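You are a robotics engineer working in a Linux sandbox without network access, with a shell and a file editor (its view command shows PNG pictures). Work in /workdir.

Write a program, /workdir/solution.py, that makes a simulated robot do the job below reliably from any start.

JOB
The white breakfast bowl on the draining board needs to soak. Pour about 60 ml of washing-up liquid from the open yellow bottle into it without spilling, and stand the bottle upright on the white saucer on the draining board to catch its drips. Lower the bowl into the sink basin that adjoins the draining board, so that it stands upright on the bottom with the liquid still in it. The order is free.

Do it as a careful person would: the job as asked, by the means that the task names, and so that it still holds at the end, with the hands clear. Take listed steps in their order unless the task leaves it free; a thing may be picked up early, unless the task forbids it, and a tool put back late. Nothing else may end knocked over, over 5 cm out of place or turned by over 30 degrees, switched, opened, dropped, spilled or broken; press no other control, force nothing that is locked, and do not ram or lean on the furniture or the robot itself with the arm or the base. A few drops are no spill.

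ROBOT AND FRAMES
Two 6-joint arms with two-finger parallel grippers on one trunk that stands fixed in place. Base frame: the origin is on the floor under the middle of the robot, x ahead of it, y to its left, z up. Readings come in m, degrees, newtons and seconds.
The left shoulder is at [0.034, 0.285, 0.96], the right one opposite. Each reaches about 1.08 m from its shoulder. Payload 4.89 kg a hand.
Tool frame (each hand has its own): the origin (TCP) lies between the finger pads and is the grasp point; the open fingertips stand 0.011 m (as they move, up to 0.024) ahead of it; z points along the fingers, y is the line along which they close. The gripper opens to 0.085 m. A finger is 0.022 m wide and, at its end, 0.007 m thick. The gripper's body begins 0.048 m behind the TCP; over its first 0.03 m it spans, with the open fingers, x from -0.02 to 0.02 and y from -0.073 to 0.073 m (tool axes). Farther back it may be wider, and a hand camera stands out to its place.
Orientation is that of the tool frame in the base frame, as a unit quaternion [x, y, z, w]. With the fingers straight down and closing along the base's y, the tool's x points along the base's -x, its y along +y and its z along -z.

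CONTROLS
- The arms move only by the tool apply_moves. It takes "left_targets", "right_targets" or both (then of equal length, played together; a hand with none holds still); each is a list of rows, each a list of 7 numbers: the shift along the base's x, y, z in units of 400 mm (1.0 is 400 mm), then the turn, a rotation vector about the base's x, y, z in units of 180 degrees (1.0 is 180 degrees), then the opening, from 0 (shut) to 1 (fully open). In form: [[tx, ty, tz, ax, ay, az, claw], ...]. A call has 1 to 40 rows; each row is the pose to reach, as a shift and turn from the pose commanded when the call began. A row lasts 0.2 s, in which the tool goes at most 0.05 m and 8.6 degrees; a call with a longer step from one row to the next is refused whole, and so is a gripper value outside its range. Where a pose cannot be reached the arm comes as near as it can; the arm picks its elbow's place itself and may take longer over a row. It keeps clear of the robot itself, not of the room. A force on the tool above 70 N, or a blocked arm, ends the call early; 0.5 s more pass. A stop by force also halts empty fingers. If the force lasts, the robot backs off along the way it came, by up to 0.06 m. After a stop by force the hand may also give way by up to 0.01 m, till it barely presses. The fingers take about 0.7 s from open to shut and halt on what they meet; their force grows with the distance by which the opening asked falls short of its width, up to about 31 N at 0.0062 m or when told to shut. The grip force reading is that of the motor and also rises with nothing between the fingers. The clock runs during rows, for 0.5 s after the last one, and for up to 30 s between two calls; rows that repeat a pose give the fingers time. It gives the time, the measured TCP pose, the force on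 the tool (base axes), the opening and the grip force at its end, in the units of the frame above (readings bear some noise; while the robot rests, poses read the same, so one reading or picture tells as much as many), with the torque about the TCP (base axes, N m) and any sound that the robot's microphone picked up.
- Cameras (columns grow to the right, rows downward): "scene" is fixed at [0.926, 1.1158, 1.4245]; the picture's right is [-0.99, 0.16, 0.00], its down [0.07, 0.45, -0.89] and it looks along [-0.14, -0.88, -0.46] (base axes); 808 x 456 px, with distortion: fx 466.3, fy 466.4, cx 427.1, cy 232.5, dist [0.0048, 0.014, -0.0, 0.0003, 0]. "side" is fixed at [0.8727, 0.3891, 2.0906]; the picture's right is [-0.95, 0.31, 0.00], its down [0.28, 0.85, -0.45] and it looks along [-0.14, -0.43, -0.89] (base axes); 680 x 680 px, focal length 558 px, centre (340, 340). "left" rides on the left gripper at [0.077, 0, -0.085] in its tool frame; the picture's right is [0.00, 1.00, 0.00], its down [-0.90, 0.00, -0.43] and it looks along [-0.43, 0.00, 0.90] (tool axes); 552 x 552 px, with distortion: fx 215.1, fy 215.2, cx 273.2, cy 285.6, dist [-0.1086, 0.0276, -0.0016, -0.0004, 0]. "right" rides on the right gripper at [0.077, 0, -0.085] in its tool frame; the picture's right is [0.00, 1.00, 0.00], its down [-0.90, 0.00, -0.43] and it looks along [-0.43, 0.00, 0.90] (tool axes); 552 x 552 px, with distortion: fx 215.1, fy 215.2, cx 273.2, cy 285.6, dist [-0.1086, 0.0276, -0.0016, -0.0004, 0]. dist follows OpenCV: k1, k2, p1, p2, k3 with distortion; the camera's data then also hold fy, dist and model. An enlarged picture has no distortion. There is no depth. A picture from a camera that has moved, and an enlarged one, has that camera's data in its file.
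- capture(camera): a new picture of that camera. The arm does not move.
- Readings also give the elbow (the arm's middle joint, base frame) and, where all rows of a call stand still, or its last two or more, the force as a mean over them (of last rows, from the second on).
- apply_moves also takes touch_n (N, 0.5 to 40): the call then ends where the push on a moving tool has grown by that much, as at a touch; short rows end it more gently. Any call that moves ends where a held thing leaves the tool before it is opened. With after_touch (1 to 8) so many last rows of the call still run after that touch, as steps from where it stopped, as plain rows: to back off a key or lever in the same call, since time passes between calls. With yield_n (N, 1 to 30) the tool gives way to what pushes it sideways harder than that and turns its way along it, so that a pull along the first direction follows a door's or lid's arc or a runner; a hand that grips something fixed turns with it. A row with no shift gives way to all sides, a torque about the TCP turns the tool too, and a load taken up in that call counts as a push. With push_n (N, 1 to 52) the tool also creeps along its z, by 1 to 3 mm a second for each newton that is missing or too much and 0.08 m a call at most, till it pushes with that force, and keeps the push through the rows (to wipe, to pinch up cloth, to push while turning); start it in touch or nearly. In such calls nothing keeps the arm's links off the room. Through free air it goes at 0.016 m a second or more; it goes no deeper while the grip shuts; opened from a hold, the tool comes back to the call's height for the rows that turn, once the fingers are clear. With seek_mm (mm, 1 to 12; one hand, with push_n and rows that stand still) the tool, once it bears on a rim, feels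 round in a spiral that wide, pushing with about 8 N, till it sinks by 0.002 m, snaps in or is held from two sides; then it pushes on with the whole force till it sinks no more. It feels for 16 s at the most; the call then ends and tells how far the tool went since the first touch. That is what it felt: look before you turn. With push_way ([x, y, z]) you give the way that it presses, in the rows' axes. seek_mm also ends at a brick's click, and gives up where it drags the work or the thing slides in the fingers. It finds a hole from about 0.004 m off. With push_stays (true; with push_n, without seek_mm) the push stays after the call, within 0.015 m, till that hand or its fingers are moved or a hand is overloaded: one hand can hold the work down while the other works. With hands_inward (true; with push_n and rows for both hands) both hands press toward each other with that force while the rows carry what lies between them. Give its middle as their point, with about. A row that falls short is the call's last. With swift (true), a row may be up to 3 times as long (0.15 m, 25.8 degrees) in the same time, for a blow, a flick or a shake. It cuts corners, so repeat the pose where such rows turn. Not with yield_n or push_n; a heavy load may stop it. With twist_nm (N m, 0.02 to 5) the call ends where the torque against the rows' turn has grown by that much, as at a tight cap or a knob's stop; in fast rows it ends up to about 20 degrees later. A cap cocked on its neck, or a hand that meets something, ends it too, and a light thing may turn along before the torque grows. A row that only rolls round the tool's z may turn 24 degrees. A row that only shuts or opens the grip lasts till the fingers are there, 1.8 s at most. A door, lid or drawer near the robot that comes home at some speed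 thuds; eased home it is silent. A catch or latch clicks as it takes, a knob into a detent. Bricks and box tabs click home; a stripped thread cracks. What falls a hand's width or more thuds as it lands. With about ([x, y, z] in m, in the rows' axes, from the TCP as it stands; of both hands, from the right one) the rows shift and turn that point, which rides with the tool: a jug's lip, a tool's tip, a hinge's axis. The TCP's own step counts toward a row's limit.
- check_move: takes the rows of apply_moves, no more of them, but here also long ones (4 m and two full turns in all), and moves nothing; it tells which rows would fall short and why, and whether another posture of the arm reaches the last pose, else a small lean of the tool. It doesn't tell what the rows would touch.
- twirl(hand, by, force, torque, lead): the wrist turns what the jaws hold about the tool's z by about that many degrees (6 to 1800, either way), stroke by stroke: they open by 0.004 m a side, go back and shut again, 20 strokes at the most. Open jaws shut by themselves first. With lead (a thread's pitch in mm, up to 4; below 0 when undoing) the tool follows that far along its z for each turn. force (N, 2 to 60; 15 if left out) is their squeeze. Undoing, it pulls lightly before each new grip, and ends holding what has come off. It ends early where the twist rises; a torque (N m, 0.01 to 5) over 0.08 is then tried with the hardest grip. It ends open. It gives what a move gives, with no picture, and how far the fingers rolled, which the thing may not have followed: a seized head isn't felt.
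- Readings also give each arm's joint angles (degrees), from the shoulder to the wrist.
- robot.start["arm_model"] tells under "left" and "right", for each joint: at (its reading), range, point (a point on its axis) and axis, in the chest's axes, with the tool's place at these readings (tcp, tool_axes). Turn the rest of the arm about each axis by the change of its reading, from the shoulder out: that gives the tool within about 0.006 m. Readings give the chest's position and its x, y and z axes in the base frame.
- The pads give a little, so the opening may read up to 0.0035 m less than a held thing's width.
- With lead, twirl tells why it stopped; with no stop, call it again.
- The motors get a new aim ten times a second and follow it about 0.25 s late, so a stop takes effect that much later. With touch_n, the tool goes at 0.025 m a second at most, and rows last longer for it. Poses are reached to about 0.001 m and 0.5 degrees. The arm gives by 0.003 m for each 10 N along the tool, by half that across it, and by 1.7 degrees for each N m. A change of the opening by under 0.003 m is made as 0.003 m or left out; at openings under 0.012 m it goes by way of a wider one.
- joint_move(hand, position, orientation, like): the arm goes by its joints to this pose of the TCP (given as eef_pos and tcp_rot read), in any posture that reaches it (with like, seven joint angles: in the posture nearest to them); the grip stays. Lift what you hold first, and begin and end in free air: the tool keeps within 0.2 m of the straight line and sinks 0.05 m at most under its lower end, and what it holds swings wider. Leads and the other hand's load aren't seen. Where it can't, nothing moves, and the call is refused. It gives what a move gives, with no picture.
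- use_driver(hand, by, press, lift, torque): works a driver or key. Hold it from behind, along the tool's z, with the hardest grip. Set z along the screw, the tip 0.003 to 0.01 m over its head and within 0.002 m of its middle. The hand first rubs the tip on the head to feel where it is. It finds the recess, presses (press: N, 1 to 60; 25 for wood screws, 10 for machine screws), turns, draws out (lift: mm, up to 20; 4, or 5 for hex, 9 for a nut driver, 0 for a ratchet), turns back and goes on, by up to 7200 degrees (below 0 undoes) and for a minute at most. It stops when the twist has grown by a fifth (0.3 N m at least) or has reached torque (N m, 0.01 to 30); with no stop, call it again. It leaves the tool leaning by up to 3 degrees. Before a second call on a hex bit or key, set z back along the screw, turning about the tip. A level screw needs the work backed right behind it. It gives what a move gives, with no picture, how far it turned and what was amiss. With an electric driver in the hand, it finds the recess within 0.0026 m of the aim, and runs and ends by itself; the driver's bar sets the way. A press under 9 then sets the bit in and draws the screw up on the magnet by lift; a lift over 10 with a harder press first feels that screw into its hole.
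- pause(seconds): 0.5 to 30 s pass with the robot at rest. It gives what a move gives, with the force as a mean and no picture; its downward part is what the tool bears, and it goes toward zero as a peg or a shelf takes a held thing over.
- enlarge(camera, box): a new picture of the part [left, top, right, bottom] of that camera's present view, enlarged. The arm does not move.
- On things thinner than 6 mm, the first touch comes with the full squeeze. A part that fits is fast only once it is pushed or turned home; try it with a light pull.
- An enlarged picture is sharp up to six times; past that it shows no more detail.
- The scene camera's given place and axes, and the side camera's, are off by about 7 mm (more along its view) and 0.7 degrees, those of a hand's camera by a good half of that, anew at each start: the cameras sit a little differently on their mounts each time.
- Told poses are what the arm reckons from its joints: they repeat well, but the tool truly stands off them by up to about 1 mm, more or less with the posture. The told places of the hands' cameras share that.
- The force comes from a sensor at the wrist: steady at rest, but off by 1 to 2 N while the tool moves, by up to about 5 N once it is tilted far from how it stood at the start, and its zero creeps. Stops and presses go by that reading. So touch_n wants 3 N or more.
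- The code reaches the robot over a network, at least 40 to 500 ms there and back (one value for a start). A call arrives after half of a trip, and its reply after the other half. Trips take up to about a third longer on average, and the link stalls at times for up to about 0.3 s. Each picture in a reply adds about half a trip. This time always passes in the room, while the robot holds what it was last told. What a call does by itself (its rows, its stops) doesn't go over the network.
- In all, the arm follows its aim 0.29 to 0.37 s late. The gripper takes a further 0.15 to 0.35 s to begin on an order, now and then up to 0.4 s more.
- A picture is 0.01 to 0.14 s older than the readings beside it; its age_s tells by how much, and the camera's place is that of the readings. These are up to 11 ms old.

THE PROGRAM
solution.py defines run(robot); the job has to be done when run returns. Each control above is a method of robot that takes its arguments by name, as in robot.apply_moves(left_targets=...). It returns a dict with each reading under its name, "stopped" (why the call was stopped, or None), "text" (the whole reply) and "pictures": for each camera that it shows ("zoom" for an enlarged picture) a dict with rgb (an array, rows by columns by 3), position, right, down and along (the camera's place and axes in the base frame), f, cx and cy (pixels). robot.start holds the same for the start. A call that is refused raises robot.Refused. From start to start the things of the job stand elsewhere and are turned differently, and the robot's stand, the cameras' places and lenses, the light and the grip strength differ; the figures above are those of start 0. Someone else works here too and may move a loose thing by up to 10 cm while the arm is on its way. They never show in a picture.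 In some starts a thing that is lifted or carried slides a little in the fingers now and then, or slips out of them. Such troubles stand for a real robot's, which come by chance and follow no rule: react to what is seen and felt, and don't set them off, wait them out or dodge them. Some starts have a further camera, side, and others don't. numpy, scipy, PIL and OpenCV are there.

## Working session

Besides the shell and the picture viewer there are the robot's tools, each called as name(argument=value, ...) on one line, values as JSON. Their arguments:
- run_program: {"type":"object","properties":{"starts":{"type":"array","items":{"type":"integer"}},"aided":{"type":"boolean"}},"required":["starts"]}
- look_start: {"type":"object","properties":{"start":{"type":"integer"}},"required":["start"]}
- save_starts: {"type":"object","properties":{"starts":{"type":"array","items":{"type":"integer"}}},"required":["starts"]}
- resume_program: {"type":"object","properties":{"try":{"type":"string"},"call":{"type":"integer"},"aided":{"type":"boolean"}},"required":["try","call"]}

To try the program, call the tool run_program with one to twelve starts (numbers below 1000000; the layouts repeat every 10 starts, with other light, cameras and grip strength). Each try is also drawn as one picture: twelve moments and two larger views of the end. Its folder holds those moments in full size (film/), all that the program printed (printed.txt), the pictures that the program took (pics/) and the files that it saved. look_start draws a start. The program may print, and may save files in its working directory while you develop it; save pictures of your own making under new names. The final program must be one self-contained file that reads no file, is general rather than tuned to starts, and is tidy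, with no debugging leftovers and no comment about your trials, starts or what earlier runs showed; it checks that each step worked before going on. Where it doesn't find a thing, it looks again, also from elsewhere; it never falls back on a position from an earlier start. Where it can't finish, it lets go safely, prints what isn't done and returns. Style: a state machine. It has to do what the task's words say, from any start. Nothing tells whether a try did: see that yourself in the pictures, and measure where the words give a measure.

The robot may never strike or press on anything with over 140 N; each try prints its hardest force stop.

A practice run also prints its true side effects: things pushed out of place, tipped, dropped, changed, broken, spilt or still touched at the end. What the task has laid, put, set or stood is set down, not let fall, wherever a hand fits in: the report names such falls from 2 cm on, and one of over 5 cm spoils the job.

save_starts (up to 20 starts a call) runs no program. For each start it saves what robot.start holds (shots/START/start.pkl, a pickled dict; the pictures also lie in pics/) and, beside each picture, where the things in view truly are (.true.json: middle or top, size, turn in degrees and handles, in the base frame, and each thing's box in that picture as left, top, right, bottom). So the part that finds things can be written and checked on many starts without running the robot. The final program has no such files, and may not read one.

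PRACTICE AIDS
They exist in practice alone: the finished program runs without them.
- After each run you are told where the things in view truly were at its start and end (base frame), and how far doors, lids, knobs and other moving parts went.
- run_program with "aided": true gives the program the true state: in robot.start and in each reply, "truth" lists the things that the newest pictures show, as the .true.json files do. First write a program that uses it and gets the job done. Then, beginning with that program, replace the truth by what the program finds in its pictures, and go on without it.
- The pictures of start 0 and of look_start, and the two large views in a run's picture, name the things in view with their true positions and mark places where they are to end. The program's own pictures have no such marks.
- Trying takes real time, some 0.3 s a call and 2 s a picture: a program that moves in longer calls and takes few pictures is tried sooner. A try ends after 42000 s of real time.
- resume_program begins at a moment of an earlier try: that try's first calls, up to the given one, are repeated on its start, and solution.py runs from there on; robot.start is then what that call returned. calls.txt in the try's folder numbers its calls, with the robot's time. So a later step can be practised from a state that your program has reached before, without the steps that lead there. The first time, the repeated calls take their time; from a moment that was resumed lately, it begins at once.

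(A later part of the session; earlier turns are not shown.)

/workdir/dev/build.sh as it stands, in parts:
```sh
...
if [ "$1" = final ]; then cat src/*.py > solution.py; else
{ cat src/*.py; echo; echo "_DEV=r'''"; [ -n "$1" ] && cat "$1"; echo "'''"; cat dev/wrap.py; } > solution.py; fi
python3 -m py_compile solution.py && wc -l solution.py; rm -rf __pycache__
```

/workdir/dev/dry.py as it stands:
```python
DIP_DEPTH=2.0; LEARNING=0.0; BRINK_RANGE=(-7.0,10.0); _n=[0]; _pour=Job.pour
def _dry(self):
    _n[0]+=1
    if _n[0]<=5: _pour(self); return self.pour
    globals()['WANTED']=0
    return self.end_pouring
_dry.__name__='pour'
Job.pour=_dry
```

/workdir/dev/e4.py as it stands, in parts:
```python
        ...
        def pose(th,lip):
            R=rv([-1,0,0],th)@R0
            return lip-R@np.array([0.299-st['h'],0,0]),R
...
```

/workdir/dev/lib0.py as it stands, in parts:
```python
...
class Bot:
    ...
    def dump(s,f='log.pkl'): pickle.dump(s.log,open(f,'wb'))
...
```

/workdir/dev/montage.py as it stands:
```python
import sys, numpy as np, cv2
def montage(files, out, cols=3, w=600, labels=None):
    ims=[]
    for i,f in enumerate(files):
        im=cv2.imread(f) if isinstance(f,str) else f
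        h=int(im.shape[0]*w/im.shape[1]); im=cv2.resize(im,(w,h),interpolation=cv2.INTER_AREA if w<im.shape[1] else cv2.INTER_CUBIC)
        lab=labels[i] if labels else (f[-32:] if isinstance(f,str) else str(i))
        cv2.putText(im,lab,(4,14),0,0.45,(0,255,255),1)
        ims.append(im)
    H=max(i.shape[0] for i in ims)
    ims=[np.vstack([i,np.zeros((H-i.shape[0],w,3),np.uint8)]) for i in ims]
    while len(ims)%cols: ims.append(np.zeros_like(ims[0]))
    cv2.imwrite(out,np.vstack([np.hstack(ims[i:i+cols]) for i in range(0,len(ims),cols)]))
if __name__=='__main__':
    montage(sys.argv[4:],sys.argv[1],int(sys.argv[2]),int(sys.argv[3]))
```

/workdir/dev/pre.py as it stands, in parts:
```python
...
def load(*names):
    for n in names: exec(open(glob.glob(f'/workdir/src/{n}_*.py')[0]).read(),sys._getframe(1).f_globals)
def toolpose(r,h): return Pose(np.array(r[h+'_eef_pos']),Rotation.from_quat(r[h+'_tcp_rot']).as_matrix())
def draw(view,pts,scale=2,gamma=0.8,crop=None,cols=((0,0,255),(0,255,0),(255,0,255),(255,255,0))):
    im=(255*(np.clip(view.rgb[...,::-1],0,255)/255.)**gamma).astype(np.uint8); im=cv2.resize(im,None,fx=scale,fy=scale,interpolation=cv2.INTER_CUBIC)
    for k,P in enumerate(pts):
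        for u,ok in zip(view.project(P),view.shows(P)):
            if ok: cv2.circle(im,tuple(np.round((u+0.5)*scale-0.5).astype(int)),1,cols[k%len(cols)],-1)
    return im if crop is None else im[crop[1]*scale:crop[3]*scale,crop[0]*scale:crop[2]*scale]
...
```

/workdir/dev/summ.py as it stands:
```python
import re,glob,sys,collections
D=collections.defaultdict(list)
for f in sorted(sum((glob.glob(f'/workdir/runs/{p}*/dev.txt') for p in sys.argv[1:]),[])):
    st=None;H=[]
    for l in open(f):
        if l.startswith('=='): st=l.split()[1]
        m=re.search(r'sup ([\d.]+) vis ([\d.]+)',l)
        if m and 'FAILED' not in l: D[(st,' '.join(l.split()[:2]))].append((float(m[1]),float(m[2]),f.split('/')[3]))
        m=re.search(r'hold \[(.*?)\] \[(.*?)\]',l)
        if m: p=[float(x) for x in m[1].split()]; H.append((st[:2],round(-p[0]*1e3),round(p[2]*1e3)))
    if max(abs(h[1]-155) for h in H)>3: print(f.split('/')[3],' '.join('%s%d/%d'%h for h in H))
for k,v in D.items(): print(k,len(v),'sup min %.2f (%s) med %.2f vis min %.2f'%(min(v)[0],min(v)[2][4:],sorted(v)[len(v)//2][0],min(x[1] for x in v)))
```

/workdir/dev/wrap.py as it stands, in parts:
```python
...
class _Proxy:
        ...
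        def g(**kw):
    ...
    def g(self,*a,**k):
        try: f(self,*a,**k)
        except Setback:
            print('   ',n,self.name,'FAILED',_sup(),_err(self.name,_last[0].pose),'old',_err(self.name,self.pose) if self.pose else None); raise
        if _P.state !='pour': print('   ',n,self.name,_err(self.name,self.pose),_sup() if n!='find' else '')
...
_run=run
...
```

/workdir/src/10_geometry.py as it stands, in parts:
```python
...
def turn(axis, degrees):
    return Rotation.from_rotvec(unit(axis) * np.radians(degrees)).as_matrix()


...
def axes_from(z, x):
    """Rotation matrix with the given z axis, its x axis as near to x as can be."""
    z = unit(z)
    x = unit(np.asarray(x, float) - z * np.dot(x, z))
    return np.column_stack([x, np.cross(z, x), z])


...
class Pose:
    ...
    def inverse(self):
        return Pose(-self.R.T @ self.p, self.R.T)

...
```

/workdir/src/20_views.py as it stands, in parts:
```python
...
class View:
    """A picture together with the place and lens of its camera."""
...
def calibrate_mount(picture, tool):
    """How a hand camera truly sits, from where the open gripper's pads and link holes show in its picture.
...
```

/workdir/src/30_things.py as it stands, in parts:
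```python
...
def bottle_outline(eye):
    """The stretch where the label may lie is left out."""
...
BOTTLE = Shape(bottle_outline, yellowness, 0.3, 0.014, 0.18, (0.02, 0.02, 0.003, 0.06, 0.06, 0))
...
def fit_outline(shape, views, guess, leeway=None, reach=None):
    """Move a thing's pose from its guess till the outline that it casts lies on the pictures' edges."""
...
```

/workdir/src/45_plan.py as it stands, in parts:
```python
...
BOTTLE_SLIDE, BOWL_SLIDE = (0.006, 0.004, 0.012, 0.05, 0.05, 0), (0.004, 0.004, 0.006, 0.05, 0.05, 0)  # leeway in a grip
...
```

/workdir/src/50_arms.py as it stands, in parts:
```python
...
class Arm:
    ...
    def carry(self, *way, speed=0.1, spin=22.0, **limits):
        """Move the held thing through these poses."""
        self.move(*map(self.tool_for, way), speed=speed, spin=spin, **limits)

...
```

run_program(starts=[50,62,63,64,65,66,67,68,69,70,71,72], aided=true)

```text
start 50: the program crashed; ended at 86 s after 40 calls; force stops 0; side effects: yellow soap tipped; yellow soap is still touched; picture: runs/015_start50/film.png
truly, at the start (base frame, m): washing-up liquid bottle middle [0.928, -0.38, 1.03], turned 13.0 degrees; breakfast bowl middle [0.697, -0.044, 0.913], turned -72.0 degrees; saucer middle [0.983, -0.074, 0.888], turned -105.0 degrees; right sink bowl top [0.885, 0.365, 0.56], turned -90.0 degrees
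truly, at the end (base frame, m): washing-up liquid bottle middle [0.696, -0.205, 1.002], turned 4.0 degrees; breakfast bowl middle [0.697, -0.044, 0.913], turned -72.0 degrees; saucer middle [0.983, -0.074, 0.888], turned -105.0 degrees; right sink bowl top [0.885, 0.365, 0.56], turned -90.0 degrees; washing-up liquid bottle cap middle [1.0, -0.35, 0.893], turned -90.0 degrees
real 235 t 83.1 amount 0.0
Traceback (most recent call last):
  File "solution.py", line 1149, in run
    try: _run(_P)
         ~~~~^^^^
  File "solution.py", line 1064, in run
    state = state()
  File "solution.py", line 1139, in g
    _J=self; _P.state=n; print('==',n,'call',len(_P.log),'t',_P.t,'real %.0f'%(time.time()-_P.T0),'amount %.1f'%self.amount,'brink +%.2f'%(self.brink-self.brimming) if n=='pour' else '',flush=True); return f(self)
                                                                                                                                                                                                              ~^^^^^^
  File "<string>", line 4, in _dry
TypeError: can only concatenate str (not "int") to str

start 62: the program crashed; ended at 66 s after 40 calls; force stops 0; side effects: yellow soap tipped; yellow soap is still touched; picture: runs/015_start62/film.png
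truly, at the start (base frame, m): washing-up liquid bottle middle [0.791, -0.27, 1.029], turned -5.0 degrees; breakfast bowl middle [0.726, -0.137, 0.914], turned 4.0 degrees; saucer middle [0.942, -0.116, 0.888], turned -172.0 degrees; right sink bowl top [0.885, 0.365, 0.56], turned -90.0 degrees
truly, at the end (base frame, m): washing-up liquid bottle middle [0.721, -0.297, 1.003], turned -5.0 degrees; breakfast bowl middle [0.726, -0.137, 0.914], turned 4.0 degrees; saucer middle [0.942, -0.116, 0.888], turned -172.0 degrees; right sink bowl top [0.885, 0.365, 0.56], turned -90.0 degrees; washing-up liquid bottle cap middle [1.0, -0.35, 0.893], turned -90.0 degrees
real 184 t 64.0 amount 0.0
Traceback (most recent call last):
  File "solution.py", line 1149, in run
    try: _run(_P)
         ~~~~^^^^
  File "solution.py", line 1064, in run
    state = state()
  File "solution.py", line 1139, in g
    _J=self; _P.state=n; print('==',n,'call',len(_P.log),'t',_P.t,'real %.0f'%(time.time()-_P.T0),'amount %.1f'%self.amount,'brink +%.2f'%(self.brink-self.brimming) if n=='pour' else '',flush=True); return f(self)
                                                                                                                                                                                                              ~^^^^^^
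  File "<string>", line 4, in _dry
TypeError: can only concatenate str (not "int") to str

start 63: the program crashed; ended at 66 s after 40 calls; force stops 0; side effects: yellow soap tipped; yellow soap is still touched; picture: runs/015_start63/film.png
truly, at the start (base frame, m): washing-up liquid bottle middle [0.911, -0.429, 1.031], turned 170.0 degrees; breakfast bowl middle [0.724, -0.108, 0.914], turned -58.0 degrees; saucer middle [0.997, -0.202, 0.89], turned 82.0 degrees; right sink bowl top [0.885, 0.315, 0.56], turned -90.0 degrees
truly, at the end (base frame, m): washing-up liquid bottle middle [0.723, -0.268, 0.998], turned 178.0 degrees; breakfast bowl middle [0.724, -0.108, 0.914], turned -58.0 degrees; saucer middle [0.997, -0.202, 0.89], turned 82.0 degrees; right sink bowl top [0.885, 0.315, 0.56], turned -90.0 degrees; washing-up liquid bottle cap middle [1.0, -0.4, 0.893], turned -90.0 degrees
truly, parts that move: sink tap spout turns from -75 (shut) to 75 (open) degrees: -24 at the start, -24 to -24 on the way, -24 at the end
real 186 t 64.9 amount 0.0
Traceback (most recent call last):
  File "solution.py", line 1149, in run
    try: _run(_P)
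         ~~~~^^^^
  File "solution.py", line 1064, in run
    state = state()
  File "solution.py", line 1139, in g
    _J=self; _P.state=n; print('==',n,'call',len(_P.log),'t',_P.t,'real %.0f'%(time.time()-_P.T0),'amount %.1f'%self.amount,'brink +%.2f'%(self.brink-self.brimming) if n=='pour' else '',flush=True); return f(self)
                                                                                                                                                                                                              ~^^^^^^
  File "<string>", line 4, in _dry
TypeError: can only concatenate str (not "int") to str

start 64: the program crashed; ended at 57 s after 40 calls; force stops 0; side effects: yellow soap tipped; yellow soap is still touched; picture: runs/015_start64/film.png
truly, at the start (base frame, m): washing-up liquid bottle middle [0.784, -0.221, 1.029], turned 53.0 degrees; breakfast bowl middle [0.787, -0.012, 0.912], turned -143.0 degrees; saucer middle [0.989, -0.165, 0.889], turned 53.0 degrees; right sink bowl top [0.885, 0.365, 0.56], turned -90.0 degrees
truly, at the end (base frame, m): washing-up liquid bottle middle [0.788, -0.173, 0.993], turned 10.0 degrees; breakfast bowl middle [0.787, -0.012, 0.912], turned -143.0 degrees; saucer middle [0.989, -0.165, 0.889], turned 53.0 degrees; right sink bowl top [0.885, 0.365, 0.56], turned -90.0 degrees; washing-up liquid bottle cap middle [1.0, -0.35, 0.893], turned -90.0 degrees
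real 161 t 55.4 amount 0.0
Traceback (most recent call last):
  File "solution.py", line 1149, in run
    try: _run(_P)
         ~~~~^^^^
  File "solution.py", line 1064, in run
    state = state()
  File "solution.py", line 1139, in g
    _J=self; _P.state=n; print('==',n,'call',len(_P.log),'t',_P.t,'real %.0f'%(time.time()-_P.T0),'amount %.1f'%self.amount,'brink +%.2f'%(self.brink-self.brimming) if n=='pour' else '',flush=True); return f(self)
                                                                                                                                                                                                              ~^^^^^^
  File "<string>", line 4, in _dry
TypeError: can only concatenate str (not "int") to str

start 65: the program crashed; ended at 61 s after 40 calls; force stops 0; side effects: yellow soap tipped; yellow soap is still touched; picture: runs/015_start65/film.png
truly, at the start (base frame, m): washing-up liquid bottle middle [0.747, -0.262, 1.031], turned -53.0 degrees; breakfast bowl middle [0.683, -0.033, 0.912], turned -30.0 degrees; saucer middle [0.96, 0.036, 0.888], turned -125.0 degrees; right sink bowl top [0.885, 0.415, 0.56], turned -90.0 degrees
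truly, at the end (base frame, m): washing-up liquid bottle middle [0.682, -0.196, 0.995], turned -27.0 degrees; breakfast bowl middle [0.683, -0.033, 0.912], turned -30.0 degrees; saucer middle [0.96, 0.036, 0.888], turned -125.0 degrees; right sink bowl top [0.885, 0.415, 0.56], turned -90.0 degrees; washing-up liquid bottle cap middle [1.0, -0.3, 0.893], turned -90.0 degrees
real 173 t 59.4 amount 0.0
Traceback (most recent call last):
  File "solution.py", line 1149, in run
    try: _run(_P)
         ~~~~^^^^
  File "solution.py", line 1064, in run
    state = state()
  File "solution.py", line 1139, in g
    _J=self; _P.state=n; print('==',n,'call',len(_P.log),'t',_P.t,'real %.0f'%(time.time()-_P.T0),'amount %.1f'%self.amount,'brink +%.2f'%(self.brink-self.brimming) if n=='pour' else '',flush=True); return f(self)
                                                                                                                                                                                                              ~^^^^^^
  File "<string>", line 4, in _dry
TypeError: can only concatenate str (not "int") to str

start 66: the program crashed; ended at 60 s after 40 calls; force stops 0; side effects: yellow soap tipped; yellow soap is still touched; picture: runs/015_start66/film.png
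truly, at the start (base frame, m): washing-up liquid bottle middle [0.697, -0.336, 1.03], turned -38.0 degrees; breakfast bowl middle [0.739, -0.029, 0.914], turned 104.0 degrees; saucer middle [0.973, -0.075, 0.888], turned 63.0 degrees; right sink bowl top [0.885, 0.365, 0.56], turned -90.0 degrees
truly, at the end (base frame, m): washing-up liquid bottle middle [0.74, -0.189, 1.0], turned -12.0 degrees; breakfast bowl middle [0.739, -0.029, 0.914], turned 104.0 degrees; saucer middle [0.973, -0.075, 0.888], turned 63.0 degrees; right sink bowl top [0.885, 0.365, 0.56], turned -90.0 degrees; washing-up liquid bottle cap middle [1.0, -0.35, 0.893], turned -90.0 degrees
real 171 t 58.5 amount 0.0
Traceback (most recent call last):
  File "solution.py", line 1149, in run
    try: _run(_P)
         ~~~~^^^^
  File "solution.py", line 1064, in run
    state = state()
  File "solution.py", line 1139, in g
    _J=self; _P.state=n; print('==',n,'call',len(_P.log),'t',_P.t,'real %.0f'%(time.time()-_P.T0),'amount %.1f'%self.amount,'brink +%.2f'%(self.brink-self.brimming) if n=='pour' else '',flush=True); return f(self)
                                                                                                                                                                                                              ~^^^^^^
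  File "<string>", line 4, in _dry
TypeError: can only concatenate str (not "int") to str

start 67: the program crashed; ended at 75 s after 40 calls; force stops 0; side effects: yellow soap tipped; yellow soap is still touched; picture: runs/015_start67/film.png
truly, at the start (base frame, m): washing-up liquid bottle middle [0.783, -0.403, 1.029], turned 96.0 degrees; breakfast bowl middle [0.774, -0.119, 0.913], turned -141.0 degrees; saucer middle [1.009, -0.137, 0.89], turned -34.0 degrees; right sink bowl top [0.885, 0.365, 0.56], turned -90.0 degrees
truly, at the end (base frame, m): washing-up liquid bottle middle [0.774, -0.28, 0.998], turned 121.0 degrees; breakfast bowl middle [0.774, -0.119, 0.913], turned -141.0 degrees; saucer middle [1.009, -0.137, 0.89], turned -34.0 degrees; right sink bowl top [0.885, 0.365, 0.56], turned -90.0 degrees; washing-up liquid bottle cap middle [1.0, -0.35, 0.893], turned -90.0 degrees
real 215 t 72.4 amount 0.0
Traceback (most recent call last):
  File "solution.py", line 1149, in run
    try: _run(_P)
         ~~~~^^^^
  File "solution.py", line 1064, in run
    state = state()
  File "solution.py", line 1139, in g
    _J=self; _P.state=n; print('==',n,'call',len(_P.log),'t',_P.t,'real %.0f'%(time.time()-_P.T0),'amount %.1f'%self.amount,'brink +%.2f'%(self.brink-self.brimming) if n=='pour' else '',flush=True); return f(self)
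                                                                                                                                                                                                              ~^^^^^^
  File "<string>", line 4, in _dry
TypeError: can only concatenate str (not "int") to str

start 68: the program crashed; ended at 87 s after 50 calls; force stops 0; side effects: yellow soap tipped; yellow soap is still touched; picture: runs/015_start68/film.png
truly, at the start (base frame, m): washing-up liquid bottle middle [0.697, -0.326, 1.03], turned -161.0 degrees; breakfast bowl middle [0.761, -0.09, 0.914], turned 80.0 degrees; saucer middle [1.064, -0.105, 0.89], turned -50.0 degrees; right sink bowl top [0.885, 0.365, 0.56], turned -90.0 degrees
truly, at the end (base frame, m): washing-up liquid bottle middle [0.76, -0.254, 0.995], turned -178.0 degrees; breakfast bowl middle [0.761, -0.09, 0.914], turned 80.0 degrees; saucer middle [1.064, -0.105, 0.89], turned -50.0 degrees; right sink bowl top [0.885, 0.365, 0.56], turned -90.0 degrees; washing-up liquid bottle cap middle [1.0, -0.35, 0.893], turned -90.0 degrees
truly, parts that move: sink tap spout turns from -75 (shut) to 75 (open) degrees: -24 at the start, -24 to -24 on the way, -24 at the end
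aim_bottle: stopped in row 10 (right hand): the force on the tool changed by as much as was asked; the command
real 246 t 84.9 amount 0.0
Traceback (most recent call last):
  File "solution.py", line 1149, in run
    try: _run(_P)
         ~~~~^^^^
  File "solution.py", line 1064, in run
    state = state()
  File "solution.py", line 1139, in g
    _J=self; _P.state=n; print('==',n,'call',len(_P.log),'t',_P.t,'real %.0f'%(time.time()-_P.T0),'amount %.1f'%self.amount,'brink +%.2f'%(self.brink-self.brimming) if n=='pour' else '',flush=True); return f(self)
                                                                                                                                                                                                              ~^^^^^^
  File "<string>", line 4, in _dry
TypeError: can only concatenate str (not "int") to str

start 69: the program crashed; ended at 54 s after 40 calls; force stops 0; side effects: yellow soap tipped; yellow soap is still touched; picture: runs/015_start69/film.png
truly, at the start (base frame, m): washing-up liquid bottle middle [0.761, -0.462, 1.031], turned -145.0 degrees; breakfast bowl middle [0.706, -0.264, 0.913], turned 115.0 degrees; saucer middle [0.954, -0.194, 0.888], turned 45.0 degrees; right sink bowl top [0.885, 0.315, 0.56], turned -90.0 degrees
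truly, at the end (base frame, m): washing-up liquid bottle middle [0.705, -0.422, 1.0], turned -167.0 degrees; breakfast bowl middle [0.706, -0.264, 0.913], turned 115.0 degrees; saucer middle [0.954, -0.194, 0.888], turned 45.0 degrees; right sink bowl top [0.885, 0.315, 0.56], turned -90.0 degrees; washing-up liquid bottle cap middle [1.0, -0.4, 0.893], turned -90.0 degrees
truly, parts that move: sink tap spout turns from -75 (shut) to 75 (open) degrees: -24 at the start, -24 to -24 on the way, -24 at the end
real 158 t 53.8 amount 0.0
Traceback (most recent call last):
  File "solution.py", line 1149, in run
    try: _run(_P)
         ~~~~^^^^
  File "solution.py", line 1064, in run
    state = state()
  File "solution.py", line 1139, in g
    _J=self; _P.state=n; print('==',n,'call',len(_P.log),'t',_P.t,'real %.0f'%(time.time()-_P.T0),'amount %.1f'%self.amount,'brink +%.2f'%(self.brink-self.brimming) if n=='pour' else '',flush=True); return f(self)
                                                                                                                                                                                                              ~^^^^^^
  File "<string>", line 4, in _dry
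TypeError: can only concatenate str (not "int") to str

start 70: the program crashed; ended at 264 s after 148 calls; force stops 0; side effects: yellow soap tipped; yellow soap is still touched; picture: runs/015_start70/film.png
truly, at the start (base frame, m): washing-up liquid bottle middle [0.928, -0.38, 1.03], turned 13.0 degrees; breakfast bowl middle [0.697, -0.044, 0.913], turned -72.0 degrees; saucer middle [0.983, -0.074, 0.888], turned -105.0 degrees; right sink bowl top [0.885, 0.365, 0.56], turned -90.0 degrees
truly, at the end (base frame, m): washing-up liquid bottle middle [0.697, -0.205, 1.002], turned 11.0 degrees; breakfast bowl middle [0.697, -0.044, 0.913], turned -72.0 degrees; saucer middle [0.983, -0.074, 0.888], turned -105.0 degrees; right sink bowl top [0.885, 0.365, 0.56], turned -90.0 degrees; washing-up liquid bottle cap middle [1.0, -0.35, 0.893], turned -90.0 degrees
truly, parts that move: sink tap spout turns from -75 (shut) to 75 (open) degrees: -24 at the start, -24 to -24 on the way, -24 at the end
take_bottle: the bottle has slid too far in the fingers
take_bottle: the bottle has slid too far in the fingers
take_bottle: the bottle has slid too far in the fingers
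real 705 t 261.9 amount 0.0
Traceback (most recent call last):
  File "solution.py", line 1149, in run
    try: _run(_P)
         ~~~~^^^^
  File "solution.py", line 1064, in run
    state = state()
  File "solution.py", line 1139, in g
    _J=self; _P.state=n; print('==',n,'call',len(_P.log),'t',_P.t,'real %.0f'%(time.time()-_P.T0),'amount %.1f'%self.amount,'brink +%.2f'%(self.brink-self.brimming) if n=='pour' else '',flush=True); return f(self)
                                                                                                                                                                                                              ~^^^^^^
  File "<string>", line 4, in _dry
TypeError: can only concatenate str (not "int") to str

start 71: the program crashed; ended at 56 s after 40 calls; force stops 0; side effects: yellow soap tipped; yellow soap is still touched; picture: runs/015_start71/film.png
truly, at the start (base frame, m): washing-up liquid bottle middle [0.701, -0.257, 1.03], turned 79.0 degrees; breakfast bowl middle [0.733, -0.097, 0.914], turned 25.0 degrees; saucer middle [0.999, -0.219, 0.89], turned 104.0 degrees; right sink bowl top [0.885, 0.365, 0.56], turned -90.0 degrees
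truly, at the end (base frame, m): washing-up liquid bottle middle [0.731, -0.259, 0.998], turned 25.0 degrees; breakfast bowl middle [0.733, -0.097, 0.914], turned 25.0 degrees; saucer middle [0.999, -0.219, 0.89], turned 104.0 degrees; right sink bowl top [0.885, 0.365, 0.56], turned -90.0 degrees; washing-up liquid bottle cap middle [1.0, -0.35, 0.893], turned -90.0 degrees
real 160 t 54.5 amount 0.0
Traceback (most recent call last):
  File "solution.py", line 1149, in run
    try: _run(_P)
         ~~~~^^^^
  File "solution.py", line 1064, in run
    state = state()
  File "solution.py", line 1139, in g
    _J=self; _P.state=n; print('==',n,'call',len(_P.log),'t',_P.t,'real %.0f'%(time.time()-_P.T0),'amount %.1f'%self.amount,'brink +%.2f'%(self.brink-self.brimming) if n=='pour' else '',flush=True); return f(self)
                                                                                                                                                                                                              ~^^^^^^
  File "<string>", line 4, in _dry
TypeError: can only concatenate str (not "int") to str

start 72: the program crashed; ended at 95 s after 58 calls; force stops 0; side effects: yellow soap tipped; yellow soap is still touched; picture: runs/015_start72/film.png
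truly, at the start (base frame, m): washing-up liquid bottle middle [0.791, -0.27, 1.029], turned -5.0 degrees; breakfast bowl middle [0.726, -0.137, 0.914], turned 4.0 degrees; saucer middle [0.942, -0.116, 0.888], turned -172.0 degrees; right sink bowl top [0.885, 0.365, 0.56], turned -90.0 degrees
truly, at the end (base frame, m): washing-up liquid bottle middle [0.726, -0.296, 0.995], turned -3.0 degrees; breakfast bowl middle [0.726, -0.137, 0.914], turned 4.0 degrees; saucer middle [0.942, -0.116, 0.888], turned -172.0 degrees; right sink bowl top [0.885, 0.365, 0.56], turned -90.0 degrees; washing-up liquid bottle cap middle [1.0, -0.35, 0.893], turned -90.0 degrees
truly, parts that move: sink tap spout turns from -75 (shut) to 75 (open) degrees: -24 at the start, -24 to -24 on the way, -24 at the end
aim_bottle: the bottle is not to be seen in the hand
real 288 t 93.6 amount 0.0
Traceback (most recent call last):
  File "solution.py", line 1149, in run
    try: _run(_P)
         ~~~~^^^^
  File "solution.py", line 1064, in run
    state = state()
  File "solution.py", line 1139, in g
    _J=self; _P.state=n; print('==',n,'call',len(_P.log),'t',_P.t,'real %.0f'%(time.time()-_P.T0),'amount %.1f'%self.amount,'brink +%.2f'%(self.brink-self.brimming) if n=='pour' else '',flush=True); return f(self)
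                                                                                                                                                                                                              ~^^^^^^
  File "<string>", line 4, in _dry
TypeError: can only concatenate str (not "int") to str
```

```bash
cd /workdir; sed -i 's/_n\[0\]/_cnt[0]/g; s/_n=\[0\]/_cnt=[0]/' dev/dry.py; python3 - <<'E'
s=open('dev/wrap.py').read()
s=s.replace("    try: _run(_P)\n","    try: _run(_P)\n    except Exception as e:\n        import traceback; traceback.print_exc(file=sys.stdout); print('crash: %r'%e)\n")
open('dev/wrap.py','w').write(s)
E
for s in 50 68 70 72; do echo "-- $s"; grep "hold\|stopped\|^[a-z_]*: " runs/015_start$s/dev.txt | cut -c1-150 | head -9; done; python3 dev/summ.py 015; grep "confirm bottle" runs/015_start70/dev.txt | head -5
```

```text
-- 50
    hold err [-3.7 -0.1 -1.2] tilt 1.8/0 sup 0.73 vis 1.00 hold [-0.1564 -0.     -0.0085] [0.9975 0.     0.0705] open 0.0737
    hold err [-1.3  0.3 -0. ] tilt 1.0/2 sup 0.69 vis 1.00 hold [-0.1556 -0.     -0.0033] [0.9985 0.     0.0546] open 0.0731
    hold err [-0.5  2.2  0.2] tilt 75.7/76 sup 0.15 vis 1.00 hold [-0.1545  0.     -0.0031] [ 0.9984 -0.      0.0563] open 0.0737
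-- 68
    hold err [ 1.4 -0.5 -0.5] tilt 0.8/1 sup 0.84 vis 1.00 hold [-0.1571  0.      0.0086] [ 1.     -0.      0.0085] open 0.0724
aim_bottle: stopped in row 10 (right hand): the force on the tool changed by as much as was asked; the commanded pose now lies on the row's line, as f
    hold err [-1.  -0.  -0.1] tilt 1.8/1 sup 0.75 vis 1.00 hold [-0.1627 -0.      0.0025] [0.9993 0.     0.0379] open 0.0716
    hold err [ 2.  -0.4 -0.1] tilt 2.4/1 sup 0.85 vis 1.00 hold [-0.1637 -0.      0.0123] [ 1.      0.     -0.0081] open 0.0716
    hold err [0.3 1.5 0.6] tilt 78.1/78 sup 0.56 vis 0.73 hold [-0.1657 -0.      0.0072] [0.9998 0.     0.0203] open 0.072
-- 70
    hold err [1.5 0.1 1.1] tilt 1.1/1 sup 0.68 vis 1.00 hold [-0.1906  0.      0.0095] [ 0.9999 -0.      0.0114] open 0.0739
take_bottle: the bottle has slid too far in the fingers
    hold err [-2.7 -0.1  1.3] tilt 1.1/1 sup 0.70 vis 1.00 hold [-0.1902 -0.     -0.0002] [0.9988 0.     0.0484] open 0.0739
    hold err [ 1.3 -0.7  0.5] tilt 0.9/0 sup 0.75 vis 1.00 hold [-0.1859  0.      0.0055] [ 0.9998 -0.      0.0219] open 0.0739
take_bottle: the bottle has slid too far in the fingers
    hold err [ 1.9 -0.7  1.3] tilt 0.7/0 sup 0.70 vis 1.00 hold [-0.1851  0.      0.0047] [ 0.9997 -0.      0.0251] open 0.0739
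    hold err [-2.8 -1.   2.1] tilt 0.6/1 sup 0.72 vis 1.00 hold [-0.1906 -0.      0.0014] [0.9989 0.     0.0464] open 0.0739
take_bottle: the bottle has slid too far in the fingers
    hold err [-4.1 -0.   0.5] tilt 0.2/1 sup 0.77 vis 1.00 hold [-0.1922 -0.      0.002 ] [0.9995 0.     0.0327] open 0.0739
-- 72
    hold err [ 1.9 -0.   0.5] tilt 1.8/1 sup 0.66 vis 1.00 hold [-0.1563 -0.      0.0093] [1.     0.     0.0035] open 0.0716
    hold err [ 0.9 -0.7 -0.1] tilt 0.2/1 sup 0.68 vis 1.00 hold [-0.1565 -0.      0.0085] [1.    0.    0.004] open 0.0716
    hold err [ 0.8 -1.1  0.8] tilt 77.8/78 sup 0.46 vis 0.71 hold [-0.1565 -0.      0.0085] [1.    0.    0.004] open 0.0721
aim_bottle: the bottle is not to be seen in the hand
    hold err [3.  1.9 1.5] tilt 77.8/78 sup 0.73 vis 1.00 hold [-0.1534  0.      0.0074] [0.9997 0.     0.026 ] open 0.0721
    hold err [-2.4 -0.1  0.6] tilt 0.3/0 sup 0.78 vis 1.00 hold [-0.1557 -0.      0.0018] [0.9997 0.     0.0238] open 0.0716
    hold err [-0.5 -2.3  0.1] tilt 77.8/78 sup 0.51 vis 0.71 hold [-0.1572  0.      0.008 ] [ 1.     -0.     -0.0014] open 0.0721
015_start68 ta157/9 se163/2 ai164/12 ai166/7
015_start70 ta191/10 se190/0 ta186/6 se185/5 ta191/1 se192/2 ta156/5 ai156/1 ai155/22
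('take_bottle', 'confirm bottle') 75 sup min 0.67 (start70) med 0.85 vis min 1.00
('take_bottle', 'hold err') 15 sup min 0.64 (start64) med 0.75 vis min 1.00
('aim_bottle', 'confirm bowl') 51 sup min 0.96 (start72) med 1.00 vis min 0.90
('aim_bottle', 'hold err') 26 sup min 0.15 (start50) med 0.69 vis min 0.59
('secure_bottle', 'hold err') 5 sup min 0.70 (start70) med 0.73 vis min 1.00
    confirm bottle err [-5.7  1.   0.7] tilt 2.1/1 sup 0.89 vis 1.00
    confirm bottle err [-5.   0.3  0.1] tilt 1.9/1 sup 0.87 vis 1.00
    confirm bottle err [-5.1  0.2  0.1] tilt 2.3/1 sup 0.84 vis 1.00
    confirm bottle err [-5.1  0.3  0.4] tilt 2.7/1 sup 0.80 vis 1.00
    confirm bottle err [-2.  -0.6  1.2] tilt 2.2/1 sup 0.69 vis 1.00
```

```bash
cd /workdir; cat > dev/t_grip.py <<'E'
import pickle,numpy as np,glob,sys
np.set_printoptions(precision=3,suppress=True)
for f in sorted(sum((glob.glob(f'runs/{p}*/log.pkl') for p in sys.argv[1:]),[])):
    L=pickle.load(open(f,'rb')); out=[]
    for i,(st,n,kw,r,dt) in enumerate(L):
        if st=='take_bottle' and n=='pause' and kw['seconds']==1.0:
            b=lambda r:[t for t in r['truth'] if t['name'].endswith('bottle')][0]['centre'][2]
            u=L[i-3][3]; g=L[i-2][3]; l=L[i-1][3]
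            out.append('w %.1f grip %.1f/%.1f open %.4f slid %.0f,%.0f'%(u['right_mean force'][2]-r['right_mean force'][2],g['right_gripper_force'],r['right_gripper_force'],r['right_opening'],
              *[1e3*((x['right_eef_pos'][2]-b(x))-(g['right_eef_pos'][2]-b(g))) for x in (l,r)]))
    print(f[5:-8],' | '.join(out))
E
python3 dev/t_grip.py 013 014 015
```

```text
013_start41 w 6.0 grip 24.6/23.9 open 0.0753 slid 0,0
013_start42 w 5.6 grip 21.9/21.9 open 0.0728 slid 0,0
013_start43 w 5.7 grip 39.5/39.5 open 0.0735 slid -1,-1
013_start44 w 5.7 grip 43.3/44.1 open 0.0733 slid -0,-0
013_start45 w 5.9 grip 22.1/20.5 open 0.0752 slid 1,1
013_start46 w 5.7 grip 32.7/33.8 open 0.0724 slid 1,0
013_start47 w 6.9 grip 29.5/29.1 open 0.0748 slid -1,-1
013_start48 w 6.8 grip 42.8/43.1 open 0.0725 slid 0,0
013_start49 w 5.5 grip 39.4/39.2 open 0.0725 slid 28,28
014_start50 w 6.8 grip 24.5/24.6 open 0.0737 slid 1,0
014_start51 w 7.0 grip 21.8/22.3 open 0.0751 slid -1,-1
014_start52 w 6.8 grip 19.6/19.5 open 0.0731 slid -0,-1
014_start53 w 7.8 grip 30.2/30.4 open 0.0736 slid -1,-1
014_start54 w 6.9 grip 32.9/31.6 open 0.0735 slid 33,33
014_start55 w 6.2 grip 20.4/20.0 open 0.0745 slid 19,19
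014_start56 w 6.7 grip 36.4/35.9 open 0.0724 slid 1,1
014_start57 w 6.3 grip 21.7/21.7 open 0.0752 slid -0,-0
014_start58 w 5.4 grip 40.3/38.3 open 0.0727 slid 0,0
014_start59 w 6.8 grip 30.5/30.2 open 0.0736 slid -0,-0
014_start60 w 5.8 grip 30.8/30.1 open 0.0724 slid 35,35
014_start61 w 6.8 grip 26.5/25.2 open 0.0743 slid 1,1
015_start50 w 7.0 grip 24.4/24.5 open 0.0737 slid -1,0
015_start62 w 7.4 grip 37.1/36.7 open 0.0721 slid -0,-0
015_start63 w 6.4 grip 31.3/31.3 open 0.0736 slid 0,0
015_start64 w 5.2 grip 28.2/28.3 open 0.0743 slid -0,-0
015_start65 w 5.5 grip 24.1/24.2 open 0.0748 slid -0,-0
015_start66 w 6.7 grip 24.1/24.6 open 0.0736 slid -0,-0
015_start67 w 6.3 grip 30.4/29.8 open 0.0744 slid 1,1
015_start68 w 5.7 grip 37.6/36.7 open 0.0724 slid 1,0
015_start69 w 6.8 grip 35.2/35.3 open 0.0733 slid 0,0
015_start70 w 7.2 grip 19.7/19.3 open 0.0739 slid 35,35 | w 6.7 grip 19.3/19.1 open 0.0739 slid 31,30 | w 7.1 grip 20.4/18.9 open 0.0739 slid 36,36 | w 7.4 grip 19.4/19.6 open 0.0739 slid -0,-0
015_start71 w 6.3 grip 20.7/19.7 open 0.0756 slid 0,0
015_start72 w 5.8 grip 42.8/42.7 open 0.0716 slid 0,0
```

```bash
cd /workdir; tail -8 runs/015_start70/dev.txt | head -4 | cut -c1-150; cat > dev/t_tilt.py <<'E'
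exec(open('dev/pre.py').read())
load('00','10','20','30','40','45','50')
D=[]
for f in sorted(glob.glob('runs/01[3-5]*/log.pkl')):
    L=pickle.load(open(f,'rb')); last=None; M={}; V={}; hold=None
    for i,(st,n,kw,r,dt) in enumerate(L):
        if 'left_eef_pos' in r: last=r
        if n=='capture':
            h=kw['camera']; tool=toolpose(last,h); p=r['pictures'][h]
            if h not in M: M[h]=calibrate_mount(p,tool)
            V[h]=(p,tool.p,tool.R,M[h].p,M[h].R,last[h+'_opening'])
            if h=='right' and last['right_opening']<0.08:
                t=[t for t in r['truth'] if t['name'].endswith('bottle')][0]
                D.append((f[5:-8],st,V['right'],V['left'],t))
pickle.dump(D,open('dev/holds.pkl','wb')); print(len(D),D[0][4])
E
python3 dev/t_tilt.py; cat > dev/t_tilt2.py <<'E'
exec(open('dev/pre.py').read())
load('00','10','20','30','40','45','50')
D=pickle.load(open('dev/holds.pkl','rb'))
def mk(v): return View(v[0],Pose(v[1],v[2]),Pose(v[3],v[4]),v[5])
def nominal(tool,t,pitch=1.7):
    axes=tool.R@turn([0,1,0],-pitch)@axes_from([1,0,0],[0,0,1]); return Pose(np.array(t['centre'])-0.149*axes[:,2],axes)
if __name__=='__main__':
  ims=[]
  for name,st,r,l,t in D:
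    if t['tilt']>60 and name in('015_start72','015_start70','015_start68') and len(ims)<3:
        vs=[mk(r),mk(l)]; f=fit_outline(BOTTLE,vs,nominal(vs[0].tool,t),BOTTLE_SLIDE); print(name,f.support,[fit_outline(BOTTLE,[v],f.pose,(1e-4,)*6).support for v in vs])
        ims.append(np.vstack([draw(v,[f.pose.carry(bottle_outline(f.pose.inverse().carry(v.eye.p))[0])],scale=1,gamma=0.7)[:420] for v in vs]))
  cv2.imwrite('view/g1.png',np.hstack(ims))
E
python3 dev/t_tilt2.py
```

```text
== aim_bottle call 138 t 236.3 real 625 amount 0.0 
    confirm bowl err [0.9 1.3 3.9] tilt 3.1/2 sup 1.00 vis 0.93
    hold err [-1.  -0.4  1. ] tilt 0.7/1 sup 0.75 vis 1.00 hold [-0.1557 -0.      0.0007] [0.9997 0.     0.0243] open 0.0739
    confirm bowl err [-0.1  0.4  0.5] tilt 2.7/2 sup 1.00 vis 1.00
180 {'name': 'washing-up liquid bottle', 'centre': [0.706, -0.252, 1.073], 'size': [0.078, 0.078, 0.298], 'yaw': 80.0, 'tilt': 2, 'foot_top_z': [0.922, 1.224]}
015_start68 0.5604395604395604 [0.6888888888888889, 0.45652173913043476]
015_start70 0.578125 [0.8235294117647058, 0.26666666666666666]
015_start72 0.45121951219512196 [0.6176470588235294, 0.3541666666666667]
```

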